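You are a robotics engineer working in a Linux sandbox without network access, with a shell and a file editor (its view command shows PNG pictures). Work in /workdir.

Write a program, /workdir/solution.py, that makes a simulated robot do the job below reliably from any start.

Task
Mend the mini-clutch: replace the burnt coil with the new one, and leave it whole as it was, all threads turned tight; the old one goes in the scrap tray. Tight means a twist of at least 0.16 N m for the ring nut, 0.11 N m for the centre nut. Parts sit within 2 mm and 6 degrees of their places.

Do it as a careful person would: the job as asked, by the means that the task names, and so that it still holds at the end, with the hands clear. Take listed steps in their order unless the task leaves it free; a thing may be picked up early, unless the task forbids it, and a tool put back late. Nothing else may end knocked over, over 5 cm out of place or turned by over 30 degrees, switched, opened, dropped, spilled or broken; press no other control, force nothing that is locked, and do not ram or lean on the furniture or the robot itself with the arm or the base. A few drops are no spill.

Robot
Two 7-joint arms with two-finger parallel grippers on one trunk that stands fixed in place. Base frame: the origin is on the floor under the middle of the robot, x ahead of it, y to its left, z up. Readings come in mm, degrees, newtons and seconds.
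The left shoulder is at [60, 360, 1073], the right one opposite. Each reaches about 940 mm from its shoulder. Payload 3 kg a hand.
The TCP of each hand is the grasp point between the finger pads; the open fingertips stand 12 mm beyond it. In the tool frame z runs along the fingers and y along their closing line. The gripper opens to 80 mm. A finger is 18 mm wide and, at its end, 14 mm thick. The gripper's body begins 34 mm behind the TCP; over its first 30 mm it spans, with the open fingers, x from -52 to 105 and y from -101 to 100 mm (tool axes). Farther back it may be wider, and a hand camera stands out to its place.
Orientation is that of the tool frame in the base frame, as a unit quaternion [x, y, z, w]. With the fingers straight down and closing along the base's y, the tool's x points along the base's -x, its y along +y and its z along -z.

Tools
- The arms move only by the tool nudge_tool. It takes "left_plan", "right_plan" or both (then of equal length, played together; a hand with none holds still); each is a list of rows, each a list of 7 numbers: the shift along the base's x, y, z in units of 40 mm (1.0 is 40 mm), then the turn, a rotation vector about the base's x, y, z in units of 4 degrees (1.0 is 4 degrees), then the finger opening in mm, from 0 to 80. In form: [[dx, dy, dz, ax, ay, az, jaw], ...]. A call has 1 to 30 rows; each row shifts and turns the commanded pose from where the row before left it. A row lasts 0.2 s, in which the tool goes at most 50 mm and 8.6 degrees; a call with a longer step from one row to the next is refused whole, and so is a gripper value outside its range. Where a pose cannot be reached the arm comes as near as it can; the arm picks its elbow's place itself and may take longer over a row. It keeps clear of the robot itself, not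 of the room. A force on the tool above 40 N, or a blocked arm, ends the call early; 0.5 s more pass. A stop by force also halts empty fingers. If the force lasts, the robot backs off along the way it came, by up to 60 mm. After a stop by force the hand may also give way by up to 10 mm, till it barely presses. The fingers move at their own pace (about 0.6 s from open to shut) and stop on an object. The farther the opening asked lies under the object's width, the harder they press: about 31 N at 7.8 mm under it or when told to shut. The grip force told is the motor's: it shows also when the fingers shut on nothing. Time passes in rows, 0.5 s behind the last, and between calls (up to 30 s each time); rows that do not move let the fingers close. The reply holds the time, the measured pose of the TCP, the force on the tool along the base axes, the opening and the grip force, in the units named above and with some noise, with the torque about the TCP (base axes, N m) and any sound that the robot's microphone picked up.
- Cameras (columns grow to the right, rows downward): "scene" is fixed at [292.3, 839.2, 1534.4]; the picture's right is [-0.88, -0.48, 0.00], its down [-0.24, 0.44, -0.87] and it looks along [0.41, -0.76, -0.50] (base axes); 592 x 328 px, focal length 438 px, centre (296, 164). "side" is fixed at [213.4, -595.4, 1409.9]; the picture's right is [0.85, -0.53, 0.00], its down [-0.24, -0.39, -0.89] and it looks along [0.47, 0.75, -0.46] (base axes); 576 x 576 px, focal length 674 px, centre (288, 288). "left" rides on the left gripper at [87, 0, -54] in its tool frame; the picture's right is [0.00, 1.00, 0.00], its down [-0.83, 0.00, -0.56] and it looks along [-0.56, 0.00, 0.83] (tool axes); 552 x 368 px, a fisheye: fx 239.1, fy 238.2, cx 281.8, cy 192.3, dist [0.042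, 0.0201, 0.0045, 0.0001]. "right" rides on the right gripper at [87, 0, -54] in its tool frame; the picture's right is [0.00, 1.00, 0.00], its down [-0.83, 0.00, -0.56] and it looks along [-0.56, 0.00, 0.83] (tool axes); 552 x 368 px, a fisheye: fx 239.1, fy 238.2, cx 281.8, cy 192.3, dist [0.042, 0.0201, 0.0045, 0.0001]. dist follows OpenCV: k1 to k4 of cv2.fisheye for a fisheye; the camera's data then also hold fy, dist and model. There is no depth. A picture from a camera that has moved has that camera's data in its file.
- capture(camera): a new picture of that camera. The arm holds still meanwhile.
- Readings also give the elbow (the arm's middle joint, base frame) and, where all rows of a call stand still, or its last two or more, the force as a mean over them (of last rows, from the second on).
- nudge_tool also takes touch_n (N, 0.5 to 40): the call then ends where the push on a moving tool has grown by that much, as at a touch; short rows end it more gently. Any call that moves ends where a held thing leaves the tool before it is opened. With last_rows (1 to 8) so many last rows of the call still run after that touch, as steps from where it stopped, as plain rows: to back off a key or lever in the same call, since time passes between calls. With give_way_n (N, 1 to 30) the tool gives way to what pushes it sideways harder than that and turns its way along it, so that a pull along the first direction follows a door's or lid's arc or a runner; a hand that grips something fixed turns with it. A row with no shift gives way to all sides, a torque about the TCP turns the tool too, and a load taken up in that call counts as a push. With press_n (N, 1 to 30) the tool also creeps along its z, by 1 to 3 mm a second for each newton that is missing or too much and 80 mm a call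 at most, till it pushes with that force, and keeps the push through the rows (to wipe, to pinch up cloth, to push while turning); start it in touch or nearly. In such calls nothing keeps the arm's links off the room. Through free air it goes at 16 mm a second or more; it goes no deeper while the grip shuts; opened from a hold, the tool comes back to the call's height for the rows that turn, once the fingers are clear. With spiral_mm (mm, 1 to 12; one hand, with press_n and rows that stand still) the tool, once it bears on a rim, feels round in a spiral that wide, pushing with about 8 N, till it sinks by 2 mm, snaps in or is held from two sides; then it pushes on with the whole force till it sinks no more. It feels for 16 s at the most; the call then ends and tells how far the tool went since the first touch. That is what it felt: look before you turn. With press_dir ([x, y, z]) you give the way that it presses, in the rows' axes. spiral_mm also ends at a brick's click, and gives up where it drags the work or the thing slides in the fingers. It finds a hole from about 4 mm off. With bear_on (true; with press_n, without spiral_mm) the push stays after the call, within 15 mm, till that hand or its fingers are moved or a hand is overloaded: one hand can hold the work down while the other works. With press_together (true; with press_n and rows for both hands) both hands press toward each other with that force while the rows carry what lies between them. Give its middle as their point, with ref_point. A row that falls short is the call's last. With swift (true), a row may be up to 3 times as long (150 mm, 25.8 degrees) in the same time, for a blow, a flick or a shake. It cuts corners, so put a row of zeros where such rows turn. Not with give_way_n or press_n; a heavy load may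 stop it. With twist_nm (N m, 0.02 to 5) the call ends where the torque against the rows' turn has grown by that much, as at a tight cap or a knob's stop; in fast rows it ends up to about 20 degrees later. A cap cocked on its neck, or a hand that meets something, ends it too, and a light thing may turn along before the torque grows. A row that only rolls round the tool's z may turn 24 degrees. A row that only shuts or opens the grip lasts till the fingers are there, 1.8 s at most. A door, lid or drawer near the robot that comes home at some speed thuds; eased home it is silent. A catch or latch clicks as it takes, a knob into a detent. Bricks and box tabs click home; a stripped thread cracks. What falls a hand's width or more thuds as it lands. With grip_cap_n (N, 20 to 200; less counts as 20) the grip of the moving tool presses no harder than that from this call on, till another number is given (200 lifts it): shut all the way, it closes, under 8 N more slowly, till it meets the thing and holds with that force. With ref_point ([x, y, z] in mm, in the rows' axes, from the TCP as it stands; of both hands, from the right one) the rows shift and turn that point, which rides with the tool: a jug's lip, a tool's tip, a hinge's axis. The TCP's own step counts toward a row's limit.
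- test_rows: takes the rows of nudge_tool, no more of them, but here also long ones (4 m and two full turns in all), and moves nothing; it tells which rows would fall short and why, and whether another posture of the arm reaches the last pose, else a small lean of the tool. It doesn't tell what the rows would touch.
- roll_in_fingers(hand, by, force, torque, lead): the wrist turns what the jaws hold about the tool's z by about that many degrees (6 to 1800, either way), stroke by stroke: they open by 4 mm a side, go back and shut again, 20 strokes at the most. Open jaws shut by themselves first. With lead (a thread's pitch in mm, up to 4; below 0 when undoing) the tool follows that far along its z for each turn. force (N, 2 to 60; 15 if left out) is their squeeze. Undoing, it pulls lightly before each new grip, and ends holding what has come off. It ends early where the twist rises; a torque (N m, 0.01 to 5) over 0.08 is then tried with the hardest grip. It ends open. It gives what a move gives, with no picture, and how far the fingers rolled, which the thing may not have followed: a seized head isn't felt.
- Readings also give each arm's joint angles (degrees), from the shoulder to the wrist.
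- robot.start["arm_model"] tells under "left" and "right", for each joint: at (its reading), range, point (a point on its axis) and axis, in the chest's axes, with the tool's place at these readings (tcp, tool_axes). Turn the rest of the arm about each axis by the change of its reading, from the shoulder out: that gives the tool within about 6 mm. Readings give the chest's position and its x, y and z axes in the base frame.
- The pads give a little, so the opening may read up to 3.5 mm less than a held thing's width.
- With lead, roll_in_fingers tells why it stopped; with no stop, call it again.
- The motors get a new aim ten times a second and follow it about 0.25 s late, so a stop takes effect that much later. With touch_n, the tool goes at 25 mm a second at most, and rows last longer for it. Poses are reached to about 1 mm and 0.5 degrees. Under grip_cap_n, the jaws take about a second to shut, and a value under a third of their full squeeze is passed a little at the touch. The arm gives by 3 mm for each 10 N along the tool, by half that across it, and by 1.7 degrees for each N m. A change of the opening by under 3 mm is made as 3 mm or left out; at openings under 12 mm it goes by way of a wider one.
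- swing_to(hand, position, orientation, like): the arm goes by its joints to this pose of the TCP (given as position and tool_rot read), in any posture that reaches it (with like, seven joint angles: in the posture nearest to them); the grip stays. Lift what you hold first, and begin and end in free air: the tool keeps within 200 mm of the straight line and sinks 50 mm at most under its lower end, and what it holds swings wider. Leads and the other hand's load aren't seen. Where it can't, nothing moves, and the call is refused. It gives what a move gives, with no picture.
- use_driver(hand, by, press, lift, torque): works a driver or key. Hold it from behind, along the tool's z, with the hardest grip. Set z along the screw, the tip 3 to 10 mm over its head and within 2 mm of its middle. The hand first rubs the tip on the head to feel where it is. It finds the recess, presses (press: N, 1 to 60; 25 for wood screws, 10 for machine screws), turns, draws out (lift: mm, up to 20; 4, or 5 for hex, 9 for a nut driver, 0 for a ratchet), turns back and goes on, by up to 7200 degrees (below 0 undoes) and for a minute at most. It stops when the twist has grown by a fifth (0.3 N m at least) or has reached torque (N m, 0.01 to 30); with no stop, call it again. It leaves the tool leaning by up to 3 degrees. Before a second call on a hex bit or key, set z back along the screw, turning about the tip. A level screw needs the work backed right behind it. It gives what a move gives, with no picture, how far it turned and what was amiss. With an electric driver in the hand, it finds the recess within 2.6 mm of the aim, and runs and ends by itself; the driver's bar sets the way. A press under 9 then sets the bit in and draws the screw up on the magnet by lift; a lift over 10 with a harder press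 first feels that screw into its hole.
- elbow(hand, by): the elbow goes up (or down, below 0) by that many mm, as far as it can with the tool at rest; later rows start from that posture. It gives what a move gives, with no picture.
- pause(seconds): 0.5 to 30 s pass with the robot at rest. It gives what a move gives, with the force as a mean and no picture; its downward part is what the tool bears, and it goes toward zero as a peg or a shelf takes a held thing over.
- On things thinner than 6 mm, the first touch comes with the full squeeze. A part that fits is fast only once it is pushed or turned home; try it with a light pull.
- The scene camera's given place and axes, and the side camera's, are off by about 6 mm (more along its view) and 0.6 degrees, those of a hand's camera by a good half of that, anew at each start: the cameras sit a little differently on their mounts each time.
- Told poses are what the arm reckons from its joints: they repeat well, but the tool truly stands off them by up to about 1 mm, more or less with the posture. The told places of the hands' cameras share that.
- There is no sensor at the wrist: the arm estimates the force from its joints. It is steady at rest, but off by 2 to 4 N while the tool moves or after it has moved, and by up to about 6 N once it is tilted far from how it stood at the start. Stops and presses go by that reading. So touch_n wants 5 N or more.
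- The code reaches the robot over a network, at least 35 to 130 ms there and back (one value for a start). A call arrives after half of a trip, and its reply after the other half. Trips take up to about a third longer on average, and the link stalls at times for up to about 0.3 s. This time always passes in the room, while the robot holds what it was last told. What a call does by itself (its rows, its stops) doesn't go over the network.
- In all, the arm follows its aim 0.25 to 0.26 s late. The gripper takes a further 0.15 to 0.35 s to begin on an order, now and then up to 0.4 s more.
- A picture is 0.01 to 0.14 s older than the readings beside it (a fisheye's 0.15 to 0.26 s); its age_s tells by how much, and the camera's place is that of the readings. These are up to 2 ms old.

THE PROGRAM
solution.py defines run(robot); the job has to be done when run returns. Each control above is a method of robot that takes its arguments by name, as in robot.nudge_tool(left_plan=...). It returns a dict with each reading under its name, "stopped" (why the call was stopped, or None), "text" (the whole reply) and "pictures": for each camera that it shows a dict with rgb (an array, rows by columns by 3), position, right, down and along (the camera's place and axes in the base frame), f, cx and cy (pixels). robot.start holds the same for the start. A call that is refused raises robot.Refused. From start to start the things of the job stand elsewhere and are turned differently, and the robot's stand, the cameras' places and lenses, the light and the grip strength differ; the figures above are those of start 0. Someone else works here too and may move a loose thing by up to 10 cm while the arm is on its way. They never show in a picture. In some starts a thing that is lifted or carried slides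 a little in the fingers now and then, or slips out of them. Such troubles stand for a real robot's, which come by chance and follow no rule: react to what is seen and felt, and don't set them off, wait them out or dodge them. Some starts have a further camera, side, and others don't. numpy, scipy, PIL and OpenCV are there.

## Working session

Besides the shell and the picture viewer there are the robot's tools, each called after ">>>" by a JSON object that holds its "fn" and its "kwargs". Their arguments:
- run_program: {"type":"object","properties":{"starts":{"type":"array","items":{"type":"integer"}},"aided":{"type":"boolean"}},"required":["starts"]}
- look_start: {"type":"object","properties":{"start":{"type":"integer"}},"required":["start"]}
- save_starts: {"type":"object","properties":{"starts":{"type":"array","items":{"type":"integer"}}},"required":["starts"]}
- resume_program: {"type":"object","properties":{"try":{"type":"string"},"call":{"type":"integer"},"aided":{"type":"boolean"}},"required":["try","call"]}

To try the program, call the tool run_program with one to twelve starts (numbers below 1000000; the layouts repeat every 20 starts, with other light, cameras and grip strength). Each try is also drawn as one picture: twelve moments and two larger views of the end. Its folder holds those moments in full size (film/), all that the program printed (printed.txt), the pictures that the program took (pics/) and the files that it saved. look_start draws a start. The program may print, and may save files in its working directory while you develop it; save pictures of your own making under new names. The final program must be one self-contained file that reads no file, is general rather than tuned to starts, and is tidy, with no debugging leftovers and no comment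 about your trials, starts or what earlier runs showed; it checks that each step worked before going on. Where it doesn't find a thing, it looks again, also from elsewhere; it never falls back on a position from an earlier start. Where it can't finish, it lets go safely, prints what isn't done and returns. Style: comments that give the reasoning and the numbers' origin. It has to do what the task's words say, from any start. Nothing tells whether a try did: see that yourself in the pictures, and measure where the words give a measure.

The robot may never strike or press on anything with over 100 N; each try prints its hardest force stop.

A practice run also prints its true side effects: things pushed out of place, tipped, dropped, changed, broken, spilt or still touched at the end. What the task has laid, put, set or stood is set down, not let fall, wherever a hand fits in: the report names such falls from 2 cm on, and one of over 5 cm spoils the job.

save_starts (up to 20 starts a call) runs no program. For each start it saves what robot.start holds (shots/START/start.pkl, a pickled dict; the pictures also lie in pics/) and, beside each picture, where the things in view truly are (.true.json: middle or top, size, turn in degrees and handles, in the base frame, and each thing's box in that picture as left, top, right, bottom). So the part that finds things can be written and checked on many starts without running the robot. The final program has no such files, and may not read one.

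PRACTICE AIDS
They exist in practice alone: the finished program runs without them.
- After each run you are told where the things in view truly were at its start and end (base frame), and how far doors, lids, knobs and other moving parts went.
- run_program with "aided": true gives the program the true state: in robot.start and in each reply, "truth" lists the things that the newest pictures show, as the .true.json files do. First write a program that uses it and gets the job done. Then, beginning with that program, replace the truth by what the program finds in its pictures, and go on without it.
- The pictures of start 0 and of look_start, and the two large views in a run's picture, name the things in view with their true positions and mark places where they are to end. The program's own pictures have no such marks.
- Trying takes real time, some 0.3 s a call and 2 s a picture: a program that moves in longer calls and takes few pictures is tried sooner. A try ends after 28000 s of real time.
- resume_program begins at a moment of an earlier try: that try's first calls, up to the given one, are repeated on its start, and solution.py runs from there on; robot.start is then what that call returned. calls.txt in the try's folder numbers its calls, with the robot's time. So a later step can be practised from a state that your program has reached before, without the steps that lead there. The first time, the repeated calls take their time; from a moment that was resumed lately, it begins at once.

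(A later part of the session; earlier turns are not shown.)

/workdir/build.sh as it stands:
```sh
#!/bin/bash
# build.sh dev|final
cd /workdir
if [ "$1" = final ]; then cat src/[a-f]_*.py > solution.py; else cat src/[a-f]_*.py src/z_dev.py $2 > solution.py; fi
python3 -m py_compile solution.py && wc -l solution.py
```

```bash
cd /workdir && cat src/c_calib.py src/d_parts.py
```

```text
def grain(view, points):
    """The table's grain at these points (1 mm apart), and where bare wood shows."""
    rgb = view.sample(view.rgb, points)
    usual = np.median(rgb.reshape(-1, 3), axis=0)
    wood = (np.linalg.norm(chroma(rgb) - chroma(usual), axis=-1) < 0.3) & (rgb[..., 1] > 0.55 * usual[1])
    wood = cv2.erode(wood.astype(np.uint8), np.ones((13, 13), np.uint8)) > 0
    level = np.log(rgb.sum(-1) + 30)
    # Lines of the grain are 2 to 6 mm wide; gloss and shadows are much wider, noise is finer.
    return cv2.GaussianBlur(level, (0, 0), 1.0) - cv2.GaussianBlur(level, (0, 0), 3.5), wood


def match_grain(views, spot, table, reach):
    """Patches of grain seen in two views: (view, pixel, other view, pixel, weight matrix)."""
    points, half = grid(spot, 120, 1.0, table), 24
    maps = [grain(view, points) for view in views]
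    middles = range(half + reach, len(points) - half - reach, 30)
    found = []
    for (a, (map_a, wood_a)), (b, (map_b, wood_b)) in itertools.combinations(zip(views, maps), 2):
        for i, j in itertools.product(middles, middles):
            patch = np.s_[i - half:i + half + 1, j - half:j + half + 1]
            if not (wood_a[patch].all() and wood_b[patch].all()):
                continue
            wide = half + reach
            score = cv2.matchTemplate(map_b[i - wide:i + wide + 1, j - wide:j + wide + 1], map_a[patch],
                                      cv2.TM_CCOEFF_NORMED)
            u, v = np.unravel_index(score.argmax(), score.shape)
            if score[u, v] < 0.6 or not (0 < u < 2 * reach and 0 < v < 2 * reach):
                continue
            s = score[u - 1:u + 2, v - 1:v + 2].astype(float)
            mixed = (s[2, 2] + s[0, 0] - s[0, 2] - s[2, 0]) / 4
            sharp = -np.array([[s[2, 1] + s[0, 1] - 2 * s[1, 1], mixed], [mixed, s[1, 2] + s[1, 0] - 2 * s[1, 1]]])
            if np.linalg.eigvalsh(sharp)[0] < 0.004:
                continue
            shift = [u - reach, v - reach] + np.linalg.solve(sharp, [s[2, 1] - s[0, 1], s[1, 2] - s[1, 0]]) / 2
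            # Straight grain says nothing along its own run: weigh by the peak's sharpness.
            found.append((views.index(a), a.project(points[i, j]), views.index(b),
                          b.project(points[i, j] + [*shift, 0]), np.linalg.cholesky(sharp / np.trace(sharp)).T))
    return found


def calibrate(views, spot, table):
    """The mount error and table height at which all views show the grain in the same place."""
    unknown = np.array([0.0] * 6 + [table])
    for reach in (16, 5, 3):
        found = match_grain(views, spot, unknown[6], reach)
        if len(found) < 20:
            return None
        first, first_pixels, second, second_pixels, weights = map(np.array, zip(*found))

        def gaps(guess):
            apart = np.zeros((len(found), 3))
            for k, view in enumerate(views):
                view.remount(guess)
                apart[first == k] += view.on_plane(first_pixels[first == k], guess[6])
                apart[second == k] -= view.on_plane(second_pixels[second == k], guess[6])
            # The stated spread of the mount (3 mm, 0.35 degrees) steadies what the views leave open.
            return np.concatenate([np.einsum("nij,nj->ni", weights, apart[:, :2]).ravel(),
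                                   0.3 * guess[:6] / [3, 3, 3, 0.35, 0.35, 0.35]])

        unknown = least_squares(gaps, unknown, loss="soft_l1", f_scale=0.3).x
    return unknown if np.median(np.abs(gaps(unknown))) < 0.5 else None


# ---------------------------------------------------------------- the parts, and finding them

@dataclass(frozen=True)
class Part:
    """Sizes are read off the parts, in calibrated pictures and with the jaws."""
    name: str
    seat: float         # underside above the table when fitted
    height: float
    radius: float
    width: float        # what the jaws read when they hold it
    grip: float         # TCP above its underside then: the tips stay 2 to 3 mm off whatever lies below
    colours: tuple      # rings (radius, height, paint) by which it is recognised
    edges: tuple        # circles (radius, height, half that shows: 1 near, -1 far, 0 both)
    park: tuple = ()    # where it is best put aside, from the shaft
    touch: float = 0    # opening at which the fingertips land on its top
    pitch: float = 0    # of its thread, which has six turns
    squeeze: float = HARDEST
    lean: float = 0     # the coils sit so deep that the shaft has to pass beside the gripper's body


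CAP = Part("dust cap", 187, 18, 12.5, 24.2, 14.5, park=(-165, 160), touch=4,
           colours=((6, 17, "red"), (8, 2, "red"), (25, 9, "ground")),
           edges=((12.5, 0.25, 1), (12.2, 15, -1)))
NUT = Part("centre nut", 186, 10, 8.5, 12.5, 16, park=(-105, 205), pitch=1.25, squeeze=30,
           colours=((4.5, 9, "grey"), (16, 5, "ground")),
           edges=((3.75, 8.8, 0), (7.7, 1, 1), (6.7, 10, -1)))
PLATE = Part("clutch plate", 160, 26, 44, 57.8, 24, park=(-135, 298), touch=42,
             colours=((18, 26, "grey"), (38, 3, "grey"), (56, 10, "ground")),
             edges=((44, 2, 1), (29, 22, -1)))
SHIM = Part("gap shim", 180, 2, 17.5, 34, 10.3, squeeze=20,       # looks given as it lies on its peg
            colours=((11, 1.5, "warm"), (2, 5, "grey"), (16, -15, "thing")),
            edges=((17.5, 1, 0), (17.75, -15.5, 1)))
RING = Part("ring nut", 168, 9, 21, 41, 14.8, park=(-30, 205), touch=33, pitch=1.5,
            colours=((17.5, 5, "thing"), (7, 4, "ground"), (29, 4, "ground")),
            edges=((20.6, 0.5, 1), (20.6, 8.7, -1), (14.4, 8, 1), (14.4, 0.25, -1)))
PULLEY = Part("pulley", 135, 33, 48, 50.8, 38, park=(-5, 300), touch=36,
              colours=((21, 32, "thing"), (42, 24, "thing"), (62, 12, "ground")),
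              edges=((15.25, 31.75, 0), (17.6, 31.75, 0), (21.25, 31.6, 0)))
BURNT = Part("burnt coil", 130, 24, 36.5, 72.5, 20.2, park=(-100, -400), lean=32,
             colours=((31.5, 24, "thing"), (21, 12, "thing"), (47, 12, "ground")),
             edges=((36.25, 23.25, 0), (15.25, 12, 0)))
COIL = Part("new coil", 130, 24, 36.5, 72.5, 20.2, park=(40, -220), lean=32,
            colours=((31.5, 24, "thing"), (20, 14, "warm"), (47, 12, "ground")),
            edges=((27.5, 24, 0), (35, 24, 0), (15.25, 16, 0)))
PEG = Part("shim's peg", 0, 21, 18, 18, 18.5,
           colours=((14, 3, "blue"), (30, 4, "ground")),
           edges=((17.75, 0.5, 1), (9, 16, 0)))
STACK = (CAP, NUT, PLATE, SHIM, RING, PULLEY)   # from the top down
PEG_SHOULDER = 16                               # where the shim rests
NOSE = ((13.75, 178, 0), (36.25, 153.25, 0))    # circles round the shaft once the pulley is off
CAP_MIDDLE = 193                                # middle of the red patch that the fitted cap makes
# The compressor as upright cylinders (x, y, radius, height): body, plug bracket, two ears, two ports.
BODY = ((0, 0, 50, 205), (-58, 0, 22, 152), (0, 64, 19, 90), (0, -64, 19, 90), (55, 25, 14, 45), (55, -25, 14, 45))


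def fit_edges(view, edges, xy, z):
    """Where, within 6 mm of xy, these circles lie best on the picture's edges, and how strong those are."""
    toward = math.degrees(math.atan2(*(view.eye[:2] - xy)[::-1]))
    outward = np.array([heading(toward + angle) for angle in range(0, 360, 6)])
    shown = [outward[outward @ outward[0] * half >= -0.01] for _, _, half in edges]
    rim = np.concatenate([at_height(radius * out, z + height) for out, (radius, height, _) in zip(shown, edges)])
    pixel = at_height(np.concatenate(shown), 0) * np.linalg.norm(view.eye - [*xy, z]) / view.focal[0]
    for reach, step in ((6, 0.75), (1, 0.1)):
        places = grid(xy, reach, step, 0).reshape(-1, 1, 3)
        change = view.sample(view.rgb, places + rim + pixel) - view.sample(view.rgb, places + rim - pixel)
        strength = np.sqrt(np.linalg.norm(change, axis=-1) / view.wood[1]).mean(-1)   # the root tames glints
        xy = places[strength.argmax(), 0, :2]
    return xy, strength.max()


def find_part(view, part, around, reach, z, taken=()):
    """Axis of the part, lying at height z within reach of a place and outside the taken discs (x, y, radius)."""
    step, likeness = 2.0, 1.0
    for radius, height, paint in part.colours:
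        rim = math.ceil(radius / step) + 1
        cells = np.arange(-rim, rim + 1) * step
        ring = np.clip(1 - abs(np.hypot(cells[:, None], cells) - radius) / step, 0, 1)
        flat = view.sample(view.paint[paint], grid(around, reach + rim * step, step, z + height))
        likeness = likeness * cv2.filter2D(flat, -1, ring / ring.sum())[rim:-rim, rim:-rim]
    likeness = cv2.GaussianBlur(likeness, (0, 0), 1.0)
    places = grid(around, reach, step, z)[..., :2]
    # The mere border of anything large scores about 0.25, with edges of about 0.3; parts have 0.55 and more.
    likely = (likeness == maximum_filter(likeness, 9)) & (likeness > 0.35)
    for x, y, radius in taken:
        likely &= np.linalg.norm(places - [x, y], axis=-1) > radius
    best, most = None, 0.0
    for fit, place in sorted(zip(likeness[likely], places[likely]), key=lambda pair: -pair[0])[:8]:
        xy, strength = fit_edges(view, part.edges, place, z)
        if strength > 0.45 and fit * strength > most:
            best, most = xy, fit * strength
    return best
```

```bash
cd /workdir && cat src/e_scene.py
```

```text
def blobs(mask, least):
    """Outlines of the patches of a mask that cover at least so many pixels."""
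    outlines, _ = cv2.findContours(mask.astype(np.uint8), cv2.RETR_EXTERNAL, cv2.CHAIN_APPROX_NONE)
    return [outline[:, 0].astype(np.float32) for outline in outlines if cv2.contourArea(outline) >= least]


def find_cap(views):
    """Middle of the fitted dust cap, from two views: a red spot of its size above the blue base plate."""
    spots = [[(view, view.ray((blob.min(0) + blob.max(0)) / 2), math.sqrt(cv2.contourArea(blob)) / view.focal[0])
              for blob in blobs(view.paint["red"], 20)] for view in views]
    best, most = None, 0.1
    for first, second in itertools.combinations(spots, 2):
        for (a, ray_a, size_a), (b, ray_b, size_b) in itertools.product(first, second):
            if ray_a @ ray_b > math.cos(math.radians(15)):
                continue
            far_a, far_b = np.linalg.lstsq(np.stack([ray_a, -ray_b], 1), b.eye - a.eye, rcond=None)[0]
            ends = np.array([a.eye + far_a * ray_a, b.eye + far_b * ray_b])
            # The mounts' errors let the rays miss each other by about a centimetre.
            if np.linalg.norm(ends[0] - ends[1]) > 20 or not all(17 < s < 30 for s in (far_a * size_a, far_b * size_b)):
                continue
            middle = ends.mean(0)
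            base = grid(middle, 80, 8, middle[2] - CAP_MIDDLE + 6)
            blue = min(view.sample(view.paint["blue"], base).mean() for view in (a, b))
            if blue > most:
                best, most = middle, blue
    return best


def base_heading(views, axis, table):
    """How the compressor is turned: the direction in which the outline of its base plate lines up."""
    rims = []
    for view in views:
        beside_wood = cv2.dilate(view.paint["wood"], np.ones((7, 7), np.uint8))
        outline = np.concatenate(blobs(view.paint["blue"], 50) or [np.zeros((1, 2))])
        rim = view.on_plane(outline[beside_wood[tuple(outline.astype(int).T[::-1])] > 0], table + 4)[:, :2] - axis
        rims.append(rim[np.linalg.norm(rim, axis=1) < 120])

    def lined_up(angle):
        across = [rim @ heading(angle + side) for rim in rims for side in (0, 90)]
        return sum(np.exp(-(offsets[:, None] - offsets) ** 2 / 2).sum() for offsets in across)

    rough = max(range(-44, 45, 2), key=lined_up)
    return max(rough + np.arange(-2, 2, 0.2), key=lined_up)


def find_tray(view, table):
    """Middle of the orange tray, if the whole of its rim (135 by 170 mm, 30 high) is in the picture."""
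    for blob in blobs(view.paint["orange"], 500):
        middle, sides, _ = cv2.minAreaRect(view.on_plane(blob, table + 30)[:, :2].astype(np.float32))
        if np.abs(np.sort(sides) - [135, 170]).max() < 16:
            return np.array(middle)
    return None


def plug_heading(view, xy, z):
    """Direction from the new coil's axis to its white plug, whose top is 14 mm square, 59.5 out and 18.5 up."""
    def share(image, angles, sideways):
        points = [[xy + turned((out, side), angle) for out in (55, 58, 61, 64) for side in sideways] for angle in angles]
        return view.sample(image, at_height(np.array(points), z + 18.5)).mean(1)

    fit = share(view.paint["white"], range(360), (-5, 0, 5)) - share(view.paint["white"], range(360), (-17, 17))
    if fit.max() < 0.45:
        return None
    angles, blue = fit.argmax() + np.arange(-10, 10, 0.2), view.rgb[..., 2].copy()
    return angles[(share(blue, angles, (-6, 6)) - share(blue, angles, (-8, 8))).argmax()]


def springs(view, xy, z):
    """The pattern of the clutch plate's three leaf springs, one column a degree, from the half facing the camera."""
    out = np.array([heading(angle) for angle in range(360)])
    flange = at_height(xy + np.arange(32, 42, 0.6)[:, None, None] * out, z + 5)
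    level = np.log(view.sample(view.rgb, flange).sum(-1) + 60)
    fine = gaussian_filter1d(level, 1, mode="wrap") - gaussian_filter1d(level, 4, mode="wrap")
    return (fine * (out @ (view.eye[:2] - xy) > 0)).reshape(-1, 3, 120).sum(1)


def turn_between(before, after):
    """By how many degrees the plate has turned between two such patterns."""
    return max(range(-60, 60), key=lambda turn: (np.roll(before, turn, axis=1) * after).sum())


class Bench:
    """A map of the table in 5 mm cells: what has been seen bare, and what is the low tray."""

    def __init__(self, middle, table):
        self.cells = grid(middle, 600, 5, table)
        self.bare = np.zeros(self.cells.shape[:2], bool)
        self.tray = self.bare.copy()

    def add(self, view):
        for known, paint in ((self.bare, "wood"), (self.tray, "orange")):
            seen = (view.sample(view.paint[paint], self.cells) > 0.5).astype(np.uint8)
            known |= cv2.morphologyEx(seen, cv2.MORPH_OPEN, np.ones((5, 5), np.uint8)) > 0

    def strike_out(self, view, xy, radius):
        """Forget the cells round xy that this view does not show bare. Returns True if there were some."""
        covered = ((np.linalg.norm(self.cells[..., :2] - xy, axis=-1) < radius)
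                   & (view.sample(view.paint["wood"], self.cells) < 0.1))
        if covered.sum() > 3:
            self.bare &= ~covered
        return covered.sum() > 3

    def free_place(self, wish, radius, margin, taken):
        """The place nearest to the wish with that much bare wood round it, giving up margin where it must."""
        places = self.cells[..., :2]
        room = 5 * cv2.distanceTransform(self.bare.astype(np.uint8), cv2.DIST_L2, 5)
        for x, y, size in taken:
            room = np.minimum(room, np.linalg.norm(places - [x, y], axis=-1) - size)
        cost = np.linalg.norm(places - wish, axis=-1) + 10 * np.maximum(radius + margin - room, 0)
        best = np.unravel_index(cost.argmin(), cost.shape)
        if room[best] < radius:
            raise Trouble("there is no room on the table")
        return places[best]

    def clutter(self):
        """All else on the table as cylinders (x, y, radius, height), rising inward like the leaflet's stand."""
        outline = cv2.convexHull(np.argwhere(self.bare)[:, ::-1].astype(np.int32))
        table = cv2.fillConvexPoly(np.zeros(self.bare.shape, np.uint8), outline, 1)
        covered = (cv2.erode(table, np.ones((5, 5), np.uint8)) > 0) & ~self.bare
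        covered[::2] = covered[:, ::2] = False
        depth = 5 * cv2.distanceTransform((~(self.bare | self.tray)).astype(np.uint8), cv2.DIST_L2, 5)[covered]
        return np.column_stack([self.cells[covered][:, :2], np.full(len(depth), 8), np.minimum(30 + 1.5 * depth, 250)])
```

```bash
cd /workdir && cat src/f_job.py
```

```text
# ---------------------------------------------------------------- the job

# Offsets (along the jaws' faces, across them, turn) tried when a part does not go on. The jaws centre a part
# across their faces, so the first is the likelier error. A step is 1.1 mm, within the tightest fit of +-0.7.
SHIFTS = sorted(((1.1 * along, 1.1 * across, 0) for along in range(-3, 4) for across in range(-2, 3)),
                key=lambda shift: math.hypot(shift[0], 1.7 * shift[1]))[:21]
TURNS = [(0, 0, turn) for turn in (1.5, -1.5, 3, -3, 4.5, -4.5, 6, -6)]


class Job:
    def __init__(self, robot):
        self.robot = robot
        self.left, self.right = Hand(robot, "left"), Hand(robot, "right")
        self.axis = self.table = self.turn = None   # the shaft, the table's height, the compressor's yaw
        self.bench = self.peg = self.springs = None
        self.lying = {}    # part on the table or the peg -> its axis
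        self.facing = {}   # part -> how far it is turned from its fitted state
        self.raised = {}   # part on the shaft -> how far it stands above its seat
        self.bias = {}     # part -> what the camera gets wrong about it from near by, in the hand's axes

    def steps(self):
        def carrying(hand, part, put):
            return functools.partial(self.carry, hand, part, put)

        return [("find the compressor", self.survey),
                ("calibrate the cameras", self.calibrate),
                ("measure the compressor", self.measure),
                ("find the shim's peg", self.find_peg),
                *((f"take off the {part.name}", carrying(self.left, part, self.park)) for part in STACK),
                ("find the new coil", self.find_coil),
                ("put the burnt coil in the scrap tray", carrying(self.right, BURNT, self.scrap)),
                ("fit the new coil", carrying(self.right, COIL, self.fit)),
                ("clear the right hand", functools.partial(self.stand_aside, self.right)),
                *((f"fit the {part.name}", carrying(self.left, part, self.fit)) for part in STACK[::-1]),
                ("clear the left hand", functools.partial(self.stand_aside, self.left))]

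    # ---- moving about

    def travel(self, hand, xy, yaw, lean=0.0):
        """Queue a move to above xy: first up, then across."""
        height = self.table + TRAVEL
        return hand.to(z=max(hand.aim[2], height)).to(xy, max(hand.aim[2], height), yaw, lean).to(z=height)

    def stand_aside(self, hand):
        self.travel(hand, self.axis + [-160, 360 * hand.sign], hand.aim[3], hand.aim[4]).by(30).go()

    def look_around(self, hand, middle, yaw, lean, find):
        """Look from above the middle, then from places round it, until find(view) gives something."""
        for shift in ((0, 0), (0, 90 * hand.sign), (-70, 0), (0, -90 * hand.sign), (50, 0)):
            view = self.travel(hand, middle + shift, yaw, lean).look()
            if not hand.held:
                self.bench.add(view)
            found = find(view)
            if found is not None:
                return found
        return None

    def taken(self, but):
        """Discs (x, y, radius) of the known things on the table, but for one part."""
        things = {PEG: self.peg, **self.lying} if but is not SHIM and self.peg is not None else self.lying
        return [(*xy, part.radius) for part, xy in things.items() if part is not but]

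    def rest(self, part):
        """Height of the part's underside when it is put aside."""
        return self.table + (PEG_SHOULDER if part is SHIM else 0)

    def best_yaw(self, part):
        """The yaw at which to pick the part from the table, and the room that this leaves the hand."""
        xy, z = self.lying[part], self.rest(part) + part.grip - self.table
        clutter = self.bench.clutter()
        apart = np.linalg.norm(clutter[:, :2] - xy, axis=1)
        clutter = clutter[(apart > part.radius + 25) & (apart < 220)
                          & (np.linalg.norm(clutter[:, :2] - self.axis, axis=1) > 120)]
        things = np.array([*clutter, *((*(self.axis + turned(body, self.turn)), *body[2:]) for body in BODY),
                           *((*place, 33) for place in self.taken(part))])

        def room(yaw):
            points = attitude(yaw, part.lean).apply(hand_points(part.width + 14)) + [*xy, z]
            beside = np.linalg.norm(points[:, None, :2] - things[:, :2], axis=-1) - things[:, 2]
            return np.maximum(beside, points[:, None, 2] - things[:, 3]).min()

        if part.lean:
            # The plug has to stay between the fingers, and the right arm reaches far only at yaws of 180 to 230.
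            plug = self.turn + 180 + self.facing[part]
            costs = {plug + off: 0.05 * abs(off - 30) + max(abs(plug + off - 205) - 25, 0) for off in range(-10, 56, 5)}
        else:
            costs = {yaw: 0.02 * abs(yaw) for yaw in range(-120, 76, 15)}
        yaw = max(costs, key=lambda yaw: min(room(yaw), 15) - costs[yaw])
        return yaw, room(yaw)

    # ---- getting to know the scene

    def survey(self):
        """Find the compressor to a centimetre, and the bare wood round it."""
        views = [View(self.robot.start["pictures"][hand.side], hand.mount) for hand in (self.left, self.right)]
        for ahead, aside in ((480, 330), (600, 160), (None, None)):
            cap = find_cap(views)
            if cap is not None:
                break
            if ahead is None:
                raise Trouble("the compressor is not in sight")
            views += [hand.to([ahead, aside * hand.sign], 1330, 0, 0).look() for hand in (self.left, self.right)]
        self.axis, self.table = cap[:2], cap[2] - CAP_MIDDLE
        self.bench = Bench(self.axis, self.table)
        for view in views:
            self.bench.add(view)

    def calibrate(self):
        """Show each camera one patch of table from six sides. Turns part its shift from the table's, leans its height."""
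        overviews = []
        for hand, wish in ((self.left, (-70, 250)), (self.right, (-100, -440))):
            for shift in (0, 50 * hand.sign):
                spot = self.bench.free_place(self.axis + wish + [0, shift], 80, 35, [(*self.axis, 100)])
                self.travel(hand, spot, 0)
                views = [hand.to(spot, self.table + up, yaw * hand.sign, lean).wait().look() for yaw, lean, up in
                         ((75, 0, 130), (0, 0, 80), (0, -20, 140), (-90, 0, 130), (-180, 0, 80), (-180, 30, 100))]
                tries = (calibrate(views, spot, self.table + off) for off in (0, 8, -8))
                found = next((result for result in tries if result is not None), None)
                if found is not None:
                    break
            else:
                raise Trouble(f"the {hand.side} camera does not make out the table's grain")
            hand.mount = found[:6]
            if hand is self.left:
                self.table = found[6]
            overviews.append(self.travel(hand, spot, hand.aim[3]).by(60).look())
        self.stand_aside(self.right)
        self.bench = Bench(self.axis, self.table)
        for view in overviews:
            self.bench.add(view)

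    def measure(self):
        """The shaft's place and height by touch; the compressor's and the clutch plate's turn by sight."""
        hand, views = self.left, []
        for yaw in (-90, 0, -180, 80):
            views.append(self.travel(hand, self.axis, yaw).look())
            self.bench.add(views[-1])
            cap = find_cap(views)
            if cap is not None:
                break
        if cap is None or abs(cap[2] - CAP_MIDDLE - self.table) > 8:
            raise Trouble("the dust cap is not where it seemed to be")
        self.axis = hand.axis = cap[:2]
        self.turn = base_heading(views, self.axis, self.table)
        error = self.top_of(PLATE)
        if abs(error) > 5:
            raise Trouble("the clutch plate is not at its height")
        self.table += error
        self.axis = hand.axis = self.centre_on(CAP, self.axis, self.table + CAP.seat, (-90, 0))
        self.springs = springs(views[1], self.axis, self.table + PLATE.seat)

    def centre_on(self, thing, xy, z, yaws):
        """Grip a fixed round thing from two sides; the arm gives way, and so shows its middle to 0.3 mm."""
        hand, xy = self.left, xy.copy()
        for yaw in yaws:
            hand.to(z=z + thing.height + TIP + 8, jaw=thing.width + 16).to(xy, yaw=yaw).go()
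            if hand.feel_down(xy, z + thing.grip, 7):
                raise Trouble(f"the fingers do not go round the {thing.name}")
            for _ in range(3):
                hand.sync().to(xy, z + thing.grip).shut(HARDEST)
                width, drawn = hand.width, (hand.pos[:2] - xy) @ heading(yaw + 90)
                hand.wait(jaw=thing.width + 16).go()
                if abs(width - thing.width) > 2.2:
                    raise Trouble(f"the jaws read {width} mm on the {thing.name}")
                xy += drawn * heading(yaw + 90)
                if abs(drawn) < 0.6:
                    break
        return xy

    def top_of(self, part, force=8):
        """Press the fingertips on a part on the shaft. Returns how much higher it stands than it should."""
        hand, z = self.left, self.table + part.seat + part.height + TIP
        hand.to(z=max(hand.aim[2], z + 14), step=15).to(hand.axis, lean=0).wait(jaw=part.touch).to(z=z + 10, step=15).go()
        hand.feel_down(hand.axis, z - 6, 6)
        hand.press(force)
        return hand.pos[2] - z

    def find_peg(self):
        peg = self.look_around(self.left, self.axis + [-90, 60], 0, 0, lambda view: find_part(
            view, PEG, self.axis, 250, self.table, [(*self.axis, 110)]))
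        if peg is None:
            raise Trouble("the peg is not in sight")
        # These two yaws keep the long side of the gripper away from the compressor.
        side = (math.degrees(math.atan2(*(self.axis - peg)[::-1])) + 90) % 180 - 90
        self.travel(self.left, peg, side - 45)
        self.peg = self.centre_on(PEG, peg, self.table, (side - 45, side + 45))

    def find_coil(self):
        """Find the new coil, and the shaft as the right arm and its camera see it."""
        hand, yaw = self.right, self.turn + 210
        self.stand_aside(self.left)
        if not self.search(hand, COIL, self.axis + [20, -200], 240):
            raise Trouble("the new coil is not in sight")
        self.travel(hand, self.axis + self.reach_round(BURNT, yaw), yaw, BURNT.lean).to(z=self.table + 235)
        hand.axis, strength = fit_edges(hand.look(), NOSE, self.axis, self.table)
        if strength < 0.45 or np.linalg.norm(hand.axis - self.axis) > 3:
            hand.axis = self.axis

    # ---- picking

    def carry(self, hand, part, put):
        """Pick the part from wherever it is and put it; after a miss or a slip, start again from there."""
        for _ in range(6):
            try:
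                if hand.held is None:
                    (self.pick_from_table if part in self.lying else self.pick_from_shaft)(hand, part)
                return put(hand, part)
            except Missed as miss:
                print(f"{miss}; trying again")
                if isinstance(miss, Dropped):
                    self.trace(hand, part)
        raise Trouble(f"six tries with the {part.name} have failed")

    def trace(self, hand, part):
        """Find a part that slipped: on the table near by, or else back on the shaft."""
        lost = hand.pos[:2]
        hand.wait(3).wait(jaw=part.width + 14).go()
        self.facing[part] = hand.yaw - hand.home_yaw
        if not self.search(hand, part, lost, 160):
            if np.linalg.norm(lost - self.axis) > 30:
                raise Trouble(f"the {part.name} is lost")
            self.lying.pop(part, None)

    def search(self, hand, part, around, reach):
        """Look for the part from above and note where it lies. Returns True if it was found."""
        def find(view):
            xy = find_part(view, part, around, reach, self.rest(part), [(*self.axis, 75), *self.taken(part)])
            return xy if xy is not None and self.note(view, part, xy) else None

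        return self.look_around(hand, around, 205 if part.lean else 0, part.lean, find) is not None

    def note(self, view, part, xy):
        """Note where a part lies and, if that shows, how it is turned. Returns False if the plug is hidden."""
        if part is PLATE:
            self.facing[part] = turn_between(self.springs, springs(view, xy, self.table))
        if part is COIL:
            plug = plug_heading(view, xy, self.table)
            if plug is None:
                return False
            self.facing[part] = plug - 180 - self.turn
        self.lying[part] = xy
        return True

    def reach_round(self, part, yaw):
        """From a part's axis to the TCP: leaning fingers take it with their ends."""
        return TIP * math.sin(math.radians(part.lean)) * heading(yaw)

    def look_closely(self, hand, part, xy, yaw):
        """Hover 30 mm over the part. Returns the view and where it shows the part, or None."""
        hand.to(xy + self.reach_round(part, yaw), self.rest(part) + part.height + TIP + 30, yaw, part.lean)
        view = hand.look()
        return view, find_part(view, part, xy, 24, self.rest(part))

    def pick_from_table(self, hand, part):
        # Someone may move the part as the hand comes near: grip only after two looks agree with the aim.
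        for _ in range(5):
            xy, (yaw, room) = self.lying[part], self.best_yaw(part)
            self.travel(hand, xy + self.reach_round(part, yaw), yaw, part.lean).wait(jaw=part.width + 14).go()
            if room < 10 and hand.feel_down(hand.aim[:2], self.rest(part) + part.height + TIP + 30, 8, step=5):
                raise Missed(f"something is in the way above the {part.name}")
            bias = self.bias.get(part, np.median(list(self.bias.values()), axis=0) if self.bias else (0, 0))
            bias = turned(bias, yaw) * (hand is self.left)
            _, first = self.look_closely(hand, part, xy, yaw)
            view, second = self.look_closely(hand.wait(4), part, xy, yaw)
            if second is None or not self.note(view, part, second - bias):
                if not self.search(hand, part, xy, 150):
                    raise Trouble(f"the {part.name} is not in sight")
            elif first is not None and np.linalg.norm(first - second) < 1 and np.linalg.norm(second - bias - xy) < 4:
                break
        else:
            raise Missed(f"the {part.name} does not lie still")
        self.grasp(hand, part, self.lying[part], self.rest(part), yaw)
        hand.home_yaw = yaw - self.facing.get(part, 0)
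        del self.lying[part]
        hand.by(12, step=6).by(38, step=20).go()

    def pick_from_shaft(self, hand, part):
        yaw = self.turn + 210 if part.lean else 0
        z = self.table + part.seat + self.raised.get(part, 0)
        self.travel(hand, hand.axis + self.reach_round(part, yaw), yaw, part.lean)
        self.grasp(hand, part, hand.axis, z, yaw)
        hand.home_yaw = yaw
        if part.pitch:
            self.unscrew(part, z + part.grip)
        if part is CAP:
            hand.by(22, step=2).go()   # the arm gives about 0.6 mm for each newton, and the cap holds up to 25
        hand.to(z=self.table + SHAFT + 10 + part.grip, step=8).go()

    def grasp(self, hand, part, xy, z, yaw):
        """Grip the part whose underside is centred at xy, z."""
        aim = xy + self.reach_round(part, yaw)
        hand.wait(jaw=part.width + 14).settle(aim, z + part.height + TIP + 5, yaw, part.lean)
        if hand.feel_down(aim, z + part.grip, 7):
            raise Missed(f"the fingers do not go round the {part.name}")
        self.clasp(hand, part, aim, z + part.grip, part.squeeze)
        hand.held, hand.ahead = part, (xy - hand.pos[:2]) @ heading(yaw)

    def clasp(self, hand, part, xy, z, squeeze):
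        """Shut on the part and return the TCP's height. Jaws that read too wide have caught what lies below it."""
        for up in (0, 1.2, 2.4):
            hand.sync().to(xy, z + up).shut(squeeze)
            width = hand.width
            if abs(width - part.width) < 2.2:
                return z + up
            hand.wait(jaw=part.width + 14).go()
            if width < part.width:
                break
        raise Missed(f"the jaws read {width} mm on the {part.name}")

    # ---- the threads

    def regrip(self, nut, z, yaw, squeeze):
        hand = self.left
        hand.wait(jaw=nut.width + 11).to(yaw=yaw, turn=23.5).go()
        return self.clasp(hand, nut, hand.axis, z, squeeze)

    def unscrew(self, nut, z):
        """Undo stroke by stroke, following the pitch, until the nut comes along with a pull of 3 mm."""
        hand, rise = self.left, nut.pitch * (UNDONE - DONE_UP) / 360
        hand.held = None
        for stroke in range(12):
            z = self.regrip(nut, z, DONE_UP, nut.squeeze if stroke else HARDEST) + rise
            before = hand.pos[2]
            hand.to(z=z, yaw=UNDONE).by(3).wait().go()
            self.raised[nut] = min(z - self.table - nut.seat - nut.grip, 6 * nut.pitch)
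            if hand.pos[2] - before > rise + 1.5:
                hand.held, hand.ahead = nut, (hand.axis - hand.pos[:2]) @ heading(UNDONE)
                return
            hand.by(-3)
        self.raised[nut] = 0
        hand.wait(jaw=nut.width + 14).go()
        raise Missed(f"the {nut.name} does not come off")

    def screw_on(self, nut, z):
        """Run the nut down its six turns (seven strokes and a bit), then go on in small steps until it is tight."""
        hand, sink = self.left, nut.pitch * (UNDONE - DONE_UP) / 360
        floor, idle = self.table + nut.seat + nut.grip, []
        hand.sync().by(-1.5)   # a light push lets the thread catch
        for stroke in range(11):
            if stroke:
                z = self.regrip(nut, z, UNDONE, nut.squeeze)
            self.raised[nut] = z - floor
            if stroke < 7:
                hand.by(-sink, yaw=DONE_UP).wait().go()
                idle.append(hand.twist)   # the estimate's offset: the nut still runs free
            elif self.tighten(nut, np.median(idle)):
                return
            z = max(z - sink, floor)
        hand.wait(jaw=nut.width + 14).go()
        raise Missed(f"the {nut.name} does not get tight")

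    def tighten(self, nut, idle):
        """One stroke in steps of 10 degrees. Returns True as soon as the nut is tight."""
        hand, widths, twists = self.left, [self.left.width], []
        for yaw in range(UNDONE - 10, DONE_UP - 1, -10):
            hand.to(yaw=yaw).go()
            widths.append(hand.width)
            twists.append(hand.twist - idle)
            # The hexagon pushes the jaws apart only at twice the 0.11 N m asked: 25 N on a flat 7 mm long, and friction.
            if nut is NUT and hand.width > min(widths) + 0.9:
                return True
            # The ring nut is nearly round, so go by the twist; single readings scatter by 0.1 N m, hence six.
            if nut is RING and len(twists) >= 6 and np.mean(twists[-6:]) > 0.21:
                return True
        return False

    # ---- placing

    def lower(self, hand, part, xy, z, yaw, start, shifts, slack):
        """Bring the held part down to stand at xy, z, from a height start of its underside.

        Where it sticks, it is lifted and tried at the next shift. It may stop early by slack, having slid in the jaws."""
        waiting, turns = list(shifts), list(TURNS)
        along, across, turn = waiting.pop(0)
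        push = 5 if part.width < 45 else 9   # the heavy parts upset the force estimate more
        while True:
            aim = xy + turned((along - hand.ahead, across), yaw + turn)
            hand.settle(aim, start + part.grip, yaw + turn, part.lean)
            hand.feel_down(aim, z + part.grip - (2.5 if part is SHIM else 6), push, step=2 if push < 9 else 3)
            above = hand.pos[2] - part.grip - z
            if above < slack:
                return
            start = z + above + 2
            hand.sync().to(z=start + part.grip + 3, step=3).go()
            if part is COIL and above < 30 and turns:   # on the nose already, with its plug on a pin of the bracket
                turn = turns.pop(0)[2]
            elif waiting:
                along, across, _ = waiting.pop(0)
            else:
                raise Missed(f"the {part.name} does not go down")

    def release(self, hand, part):
        hand.held = None
        hand.sync().wait(jaw=part.width + 14).go()

    def set_down(self, hand, part, xy, z, yaw):
        """Stand the part at xy, z and let go. Returns where its axis then is."""
        self.travel(hand, xy - hand.ahead * heading(yaw), yaw, part.lean).to(z=z + part.grip + 50)
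        if part is SHIM:
            self.lower(hand, part, xy, z, yaw, z + 8, SHIFTS, 2.5)
        else:
            self.lower(hand, part, xy, z, yaw, z + 8, SHIFTS[:1], 6.5)
        self.lying[part] = hand.pos[:2] + hand.ahead * heading(yaw)
        self.facing[part] = yaw - hand.home_yaw
        self.release(hand, part)
        hand.to(z=z + part.height + TIP + 30, step=20)
        return self.lying[part]

    def park(self, hand, part):
        """Put the part aside, the shim on its peg, and learn what the camera makes of it there."""
        xy, yaw = self.peg, 200 if part.lean else 0
        if part is not SHIM:
            # 130 mm round the shaft keeps the gripper (102 to each side) off the compressor's ears.
            xy = self.bench.free_place(self.axis + part.park, part.radius + 10, 25, [(*self.axis, 130), *self.taken(part)])
            if not part.lean and self.bench.strike_out(self.travel(hand, xy, yaw).look(), xy, part.radius + 15):
                raise Missed(f"the place for the {part.name} is not free")
        xy = self.set_down(hand, part, xy, self.rest(part), yaw)
        _, seen = self.look_closely(hand, part, xy, yaw)
        if seen is not None and np.linalg.norm(seen - xy) < 4:
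            self.bias[part] = turned(seen - xy, -yaw)
        elif not self.search(hand, part, xy, 150):
            raise Trouble(f"the {part.name} is not where it was put")

    def scrap(self, hand, part):
        """Stand the burnt coil in the tray, with its plug toward the robot, and see that it is in."""
        def look_for_tray(near):
            # From 100 mm short of the tray, the coil in the jaws hides none of it.
            found = self.look_around(hand, near - 100 * heading(20), 200, part.lean, lambda view: find_tray(view, self.table))
            if found is None:
                raise Trouble("the scrap tray is not in sight")
            return found

        seen = self.bench.cells[self.bench.tray][:, :2]
        tray = look_for_tray(np.median(seen, axis=0) if len(seen) else self.axis + [0, -250])
        xy = self.set_down(hand, part, tray + 19 * heading(20), self.table + 4, 200)
        if np.linalg.norm(look_for_tray(tray) - xy) > 40:
            raise Missed("the burnt coil is not in the tray")

    def fit(self, hand, part):
        """Put the part on the shaft as it was, make it fast and feel that it is home."""
        yaw = UNDONE if part.pitch else hand.home_yaw
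        if hand is self.left and yaw > UNDONE:
            yaw -= 120
        stand = 6 * part.pitch + (0.5 if part.pitch else 1.3 if part is CAP else 0)   # before it is made fast
        z = self.table + part.seat + stand
        self.travel(hand, hand.axis - hand.ahead * heading(yaw), yaw, part.lean)
        # A part slides in the jaws by up to 2.6 mm at a time; the shim would be gone by then.
        self.lower(hand, part, hand.axis, z, yaw, self.table + SHAFT + 6, SHIFTS, 2.5 if part is SHIM else 5.5)
        self.raised[part] = stand
        if part.pitch:
            hand.held = None
            self.screw_on(part, z + part.grip)
        self.release(hand, part)
        if part.touch:
            self.raised[part] = self.top_of(part, 30 if part is CAP else 8)   # the cap snaps on at 25 N at most
            hand.by(15, step=5).go()
            if abs(self.raised[part]) > 1.5:
                raise Missed(f"the {part.name} stands {self.raised[part]:.1f} mm off its seat")

    def let_go(self):
        """Put down what is held, open and rise."""
        for hand in (self.left, self.right):
            hand.rows = []
            hand.sync(turn=True)
            try:
                if hand.held:
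                    self.park(hand, hand.held)
                hand.wait(jaw=max(hand.jaw, hand.width + 14))
                hand.to(z=hand.aim[2] if self.table is None else max(hand.aim[2], self.table + TRAVEL)).go()
            except (Trouble, self.robot.Refused) as trouble:
                print(f"The {hand.side} hand is not clear: {trouble}.")


def run(robot):
    job = Job(robot)
    steps = job.steps()
    for done, (_, step) in enumerate(steps):
        try:
            step()
        except (Trouble, robot.Refused) as trouble:
            print(f"Stopped: {trouble}.")
            job.let_go()
            print("Not done:", "; ".join(name for name, _ in steps[done:]) + ".")
            return
    print("The clutch is whole again with the new coil, and the burnt one is in the tray.")
```

```bash
cd /workdir && cat src/z_dev.py dev/core.py; ls runs | tail -20; ls dev
```

```text
# ======== development hooks (not part of the final program)
import pickle as _pickle, sys as _sys, time as _time
np.set_printoptions(suppress=True, linewidth=200, precision=2)
_LOG = open("log.txt", "w")
_print = print
def print(*a, **k):
    if "file" not in k: _print("##", *a, file=_LOG, flush=True)
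    _print(*a, **k)
def dbg(*a): _print("   >>", *a, file=_LOG, flush=True)
def _stack():
    f = _sys._getframe(2); names = []; part = ""
    while f:
        if f.f_code.co_filename == _stack.__code__.co_filename and f.f_code.co_name not in ("run", "go", "call", "wrapped", "look", "<lambda>", "<listcomp>", "carry"):
            names.append(f.f_code.co_name)
        p = f.f_locals.get("part") or f.f_locals.get("nut")
        if isinstance(p, Part) and not part: part = p.name.replace(" ", "").replace("'", "")
        f = f.f_back
    return names, part
class Logged:
    def __init__(s, robot):
        s.r = robot; s.start = robot.start; s.Refused = robot.Refused; s.n = 0; s.last = robot.start
        _pickle.dump(robot.start, open("c000_start.pkl", "wb"))
    def __getattr__(s, name):
        def call(**kw):
            s.n += 1
            names, part = _stack()
            try: r = getattr(s.r, name)(**kw)
            except s.Refused as e:
                dbg("REFUSED", name, kw, e); raise
            if name == "capture":
                d = {**{k: v for k, v in s.last.items() if k not in ("pictures", "truth")}, **{k: v for k, v in r.items() if k != "pictures"}, "pic": r["pictures"][kw["camera"]], "camera": kw["camera"]}
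                tag = "-".join(names[::-1]) + "_" + part
                _pickle.dump(d, open(f"c{s.n:03d}_{tag}.pkl", "wb"))
                _print(s.n, "capture", kw["camera"], tag, [(t["name"], t.get("centre"), t.get("yaw"), t.get("tilt")) for t in r.get("truth", []) if part and t["name"].replace(" ", "").endswith(part)], file=_LOG, flush=True)
                return r
            if name == "test_rows":
                _print(s.n, name, r["text"], file=_LOG, flush=True); return r
            s.last = r
            h = "right" if "right_plan" in kw or kw.get("hand") == "right" else "left"
            plan = np.array(kw.get(h + "_plan", [[0] * 7]))
            e = (Rotation.from_quat(r[h + "_tool_rot"]) * DOWN.inv()).as_euler("ZYX", degrees=True)
            extra = [x for x in r["text"].split("\n") if not x.startswith(("stopped", "left_", "right_", "time", "chest", "left joints allow", "right joints allow"))]
            opt = {k: v for k, v in kw.items() if not k.endswith("_plan")}
            st = r["stopped"] or ""
            st = "TOUCH" if "changed by as much" in st else st[:150]
            _print(f"{s.n} t={r['time']} {'<'.join(names[:2])} {part} {h[0]} n={len(plan)} d={np.round(plan[:, :3].sum(0) * 40, 1)} jaw={plan[-1, 6]:.0f} {opt or ''} p={r[h + '_position']} ypr={np.round(e, 1)} F={r[h + '_force']} T={r[h + '_wrist_torque'][2]} w={r[h + '_grip_width']} g={r[h + '_grasp_force']} {st} {extra or ''}", file=_LOG, flush=True)
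            return r
        return call
def _trace(owner, name, show):
    f = owner[name] if isinstance(owner, dict) else getattr(owner, name)
    def wrapped(*a, **k):
        r = f(*a, **k); dbg(name, *show(r, *a)); return r
    if isinstance(owner, dict): owner[name] = wrapped
    else: setattr(owner, name, wrapped)
_g = globals()
_trace(_g, "calibrate", lambda r, *a: (r, a[1], a[2]))
_trace(_g, "find_cap", lambda r, *a: (r,))
_trace(_g, "find_tray", lambda r, *a: (r,))
_trace(_g, "base_heading", lambda r, *a: (r,))
_trace(_g, "plug_heading", lambda r, *a: (r,))
_trace(_g, "turn_between", lambda r, *a: (r,))
_trace(_g, "fit_edges", lambda r, *a: (r[0], round(float(r[1]), 2)))
_trace(_g, "find_part", lambda r, *a: (a[1].name, r))
_trace(Job, "best_yaw", lambda r, *a: (a[1].name, np.array(r)))
_trace(Job, "centre_on", lambda r, *a: (a[1].name, r))
_trace(Job, "top_of", lambda r, *a: (a[1].name, round(r, 2)))
_trace(Job, "park", lambda r, *a: (a[2].name, a[0].lying.get(a[2]), "bias", a[0].bias.get(a[2])))
_trace(Job, "grasp", lambda r, *a: (a[2].name, "ahead", round(a[1].ahead, 2), "w", a[1].width))
_trace(Job, "lower", lambda r, *a: (a[2].name, "above", round(a[1].pos[2] - a[2].grip - a[4], 2)))
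_trace(Job, "tighten", lambda r, *a: (a[1].name, r, "idle", a[2]))
_Job_init = Job.__init__
def _init(self, robot):
    _Job_init(self, robot); globals()["JOB"] = self
Job.__init__ = _init
_carry = Job.carry
def _carry2(self, hand, part, put):
    _pickle.dump({k: v for k, v in self.__dict__.items() if k not in ("robot", "left", "right", "lying", "facing", "raised", "bias")} | {k: {p.name: v for p, v in getattr(self, k).items()} for k in ("lying", "facing", "raised", "bias")} | {"hands": [(h.mount, h.axis, h.jaw) for h in (self.left, self.right)]}, open(f"state_{self.robot.n:03d}_{put.__name__}_{part.name.replace(' ', '')}.pk", "wb"))
    return _carry(self, hand, part, put)
Job.carry = _carry2
_run = run
def run(robot):
    _run(Logged(robot))
import sys,glob,pickle,time,os; sys.path.insert(0,'/workdir/dev')
DEBUG=False
for f in sorted(glob.glob('/workdir/src/[a-f]_*.py')): exec(open(f).read())
from view import save
np.set_printoptions(suppress=True,precision=2,linewidth=200)
def pk(run,tag,k=-1):
    fs=sorted(glob.glob(f'{run}/c???_{tag}.pkl'))
    return pickle.load(open(fs[k],'rb')) if fs else None
def truth(d,name):
    for t in d['truth']:
        if t['name']==name: return t
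def cal(run,side,force=False):
    f=f'{run}/mount_{side}.npy'
    if os.path.exists(f) and not force: return np.load(f)
    ds=[pickle.load(open(f,'rb')) for f in sorted(glob.glob(f'{run}/c*_cal?_{side}.pkl'))]
    p=ds[1]['pic']; spot=np.array(p['position'][:2])+[87,0]
    m=calibrate([View(d['pic'],np.zeros(6)) for d in ds],spot,843.)
    np.save(f,m); return m
RUNS=['/workdir/runs/024_start3']+sorted(glob.glob('/workdir/runs/025_*'))
def crop(v,t,size,n=330,pts=None,col=(0,255,0)):
    t=np.array(t,float); d=t-v.eye; D=np.linalg.norm(d); d/=D
    u=v.axes[:,0]-d*(v.axes[:,0]@d); u/=np.linalg.norm(u); w=np.cross(d,u)
    a=(np.arange(n)+.5)*size/n-size/2
    m=v.project(t+a[None,:,None]*u+a[:,None,None]*w).astype(np.float32)
    im=np.clip(cv2.remap(v.rgb,m,None,cv2.INTER_CUBIC),0,255).astype(np.uint8)
    if pts is not None:
        q=np.asarray(pts,float).reshape(-1,3)-v.eye; k=D/(q@d)
        for p in np.stack([(q@u)*k,(q@w)*k],-1)*n/size+n/2-.5:
            x,y=int(round(p[0])),int(round(p[1]))
            if 0<=x<n-1 and 0<=y<n-1: im[y:y+2,x:x+2]=col
    return im
def vw(run,tag,k=-1):
    d=pk(run,tag,k)
    if d is None: return None,None
    return View(d['pic'],cal(run,d['camera'])),d
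def tcentre(t):
    c=np.array(t['centre'],float)
    if 'coil' in t['name']: c[:2]+=15*heading(t['yaw']+90)
    return c
NAMES=['dust cap','centre nut','clutch plate','gap shim','ring nut','six-rib pulley','new coil']
def tcp_of(d):
    p=d['pic']; A=np.array([p['right'],p['down'],p['along']]).T
    T=np.array([[0,1,0],[-.83,0,-.56],[-.56,0,.83]]).T
    return np.array(p['position'])-A@np.linalg.inv(T)@[87,0,-54]
011_start2
012_start3
013_start2
014_start2
015_start2
016_start2
017_start2
018_start2
019_start2
020_start2
021_start2
022_start2
023_start3
024_start3
025_start0
025_start11
025_start12
025_start17
025_start18
025_start6
base.py
core.py
e1.py
e10.py
e11.py
e12.py
e13.py
e14.py
e15.py
e16.py
e17.py
e18.py
e2.py
e3.py
e4.py
e5.py
e6.py
e7.py
e8.py
e9.py
view.py
```

```bash
cd /workdir && cat dev/e18.py | head -60; ls runs/025_start0 | grep pkl | tr '\n' ' '
```

```text
def yaw(L):
    y=(L.R*DOWN.inv()).as_euler('ZYX',degrees=True)[0]; return y-360 if y>95 else y
def run(robot):
    L=Arm(robot,'left'); C=np.array([720,90.]); L.jaw=0
    WATCH[:]=['centre nut','clutch plate']
    for cap in (30,200):
        L.grip(26); L.go([*C,1041],tool(29),still=1); L.grip(0,grip_cap_n=cap)
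        out=[]
        for i in range(30):
            L.rows([[0,0,0,0,0,-1,0]]*1,'go'); out.append((L.last['left_wrist_torque'][2],L.w))
            if i%15==14: L.snap('tnutend')
        print(out)
    L.grip(30); L.go(L.p+[0,0,50]); L.go(R=tool())
    WATCH[:]=['dust cap']
    pick(L,[561,280.2],855,42,30); L.snap('tcap0')
    L.go([*L.p[:2],1100]); L.go([*C,1100]); fine(L,np.array([*C,1060]),tool()); L.snap('tcap1')
    L.go([*C,1036],step=2,touch_n=5,tag='set'); L.snap('tcap2')
    for i in range(12):
        L.rows([[0,0,-1/40,0,0,0,0]]+[[0]*7]*2,'push')
        if L.f[2]>28: break
    L.snap('tcap3')
c000_start.pkl c002_cal_hi_right.pkl c004_cal0_right.pkl c006_cal1_right.pkl c008_cal2_right.pkl c010_cal3_right.pkl c012_cal4_right.pkl c014_cal5_right.pkl c017_cal_hi_left.pkl c019_cal0_left.pkl c021_cal1_left.pkl c023_cal2_left.pkl c025_cal3_left.pkl c027_cal4_left.pkl c029_cal5_left.pkl c033_axis-180.pkl c035_axis-90.pkl c037_axis0.pkl c051_on_dustcap.pkl c058_seated_dustcap.pkl c061_off_dustcap.pkl c063_hover_dustcap.pkl c068_parked_dustcap.pkl c070_on_centrenut.pkl c102_off_centrenut.pkl c104_hover_centrenut.pkl c109_parked_centrenut.pkl c111_on_clutchplate.pkl c116_seated_clutchplate.pkl c118_off_clutchplate.pkl c120_hover_clutchplate.pkl c125_parked_clutchplate.pkl c127_on_gapshim.pkl c132_seated_gapshim.pkl c134_off_gapshim.pkl c136_hover_gapshim.pkl c139_low_gapshim.pkl c143_parked_gapshim.pkl c145_on_ringnut.pkl c176_off_ringnut.pkl c178_hover_ringnut.pkl c183_parked_ringnut.pkl c185_on_six-ribpulley.pkl c190_seated_six-ribpulley.pkl c192_off_six-ribpulley.pkl c194_hover_six-ribpulley.pkl c199_parked_six-ribpulley.pkl c202_right_over.pkl c204_on_old.pkl c211_seated_old.pkl c213_off_old.pkl c215_tray.pkl c217_hover_burntcoil.pkl c222_parked_burntcoil.pkl c224_far_newcoil.pkl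 c226_near_newcoil.pkl c228_near_newcoil.pkl c230_near_newcoil.pkl c237_gripped_newcoil.pkl c239_lifted_newcoil.pkl c241_above_newcoil.pkl c248_fitted_newcoil.pkl c250_in_newcoil.pkl c253_far_six-ribpulley.pkl c255_near_six-ribpulley.pkl c260_gripped_six-ribpulley.pkl c262_lifted_six-ribpulley.pkl c264_above_six-ribpulley.pkl c269_fitted_six-ribpulley.pkl c271_in_six-ribpulley.pkl c273_far_ringnut.pkl c275_near_ringnut.pkl c283_gripped_ringnut.pkl c285_lifted_ringnut.pkl c287_above_ringnut.pkl c294_fitted_ringnut.pkl c323_in_ringnut.pkl c325_far_gapshim.pkl c327_near_gapshim.pkl c333_gripped_gapshim.pkl c335_lifted_gapshim.pkl c337_above_gapshim.pkl c344_fitted_gapshim.pkl c346_in_gapshim.pkl c348_far_clutchplate.pkl c350_near_clutchplate.pkl c357_gripped_clutchplate.pkl c359_lifted_clutchplate.pkl c361_above_clutchplate.pkl c369_fitted_clutchplate.pkl c371_in_clutchplate.pkl c373_far_centrenut.pkl c375_near_centrenut.pkl c382_gripped_centrenut.pkl c384_lifted_centrenut.pkl c386_above_centrenut.pkl c391_fitted_centrenut.pkl c431_cam.pkl c433_in_centrenut.pkl c435_far_dustcap.pkl c437_near_dustcap.pkl c442_gripped_dustcap.pkl c444_lifted_dustcap.pkl c446_above_dustcap.pkl c453_fitted_dustcap.pkl c460_in_dustcap.pkl 
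```

```bash
cd /workdir && ./build.sh dev
```

```text
1117 solution.py
```

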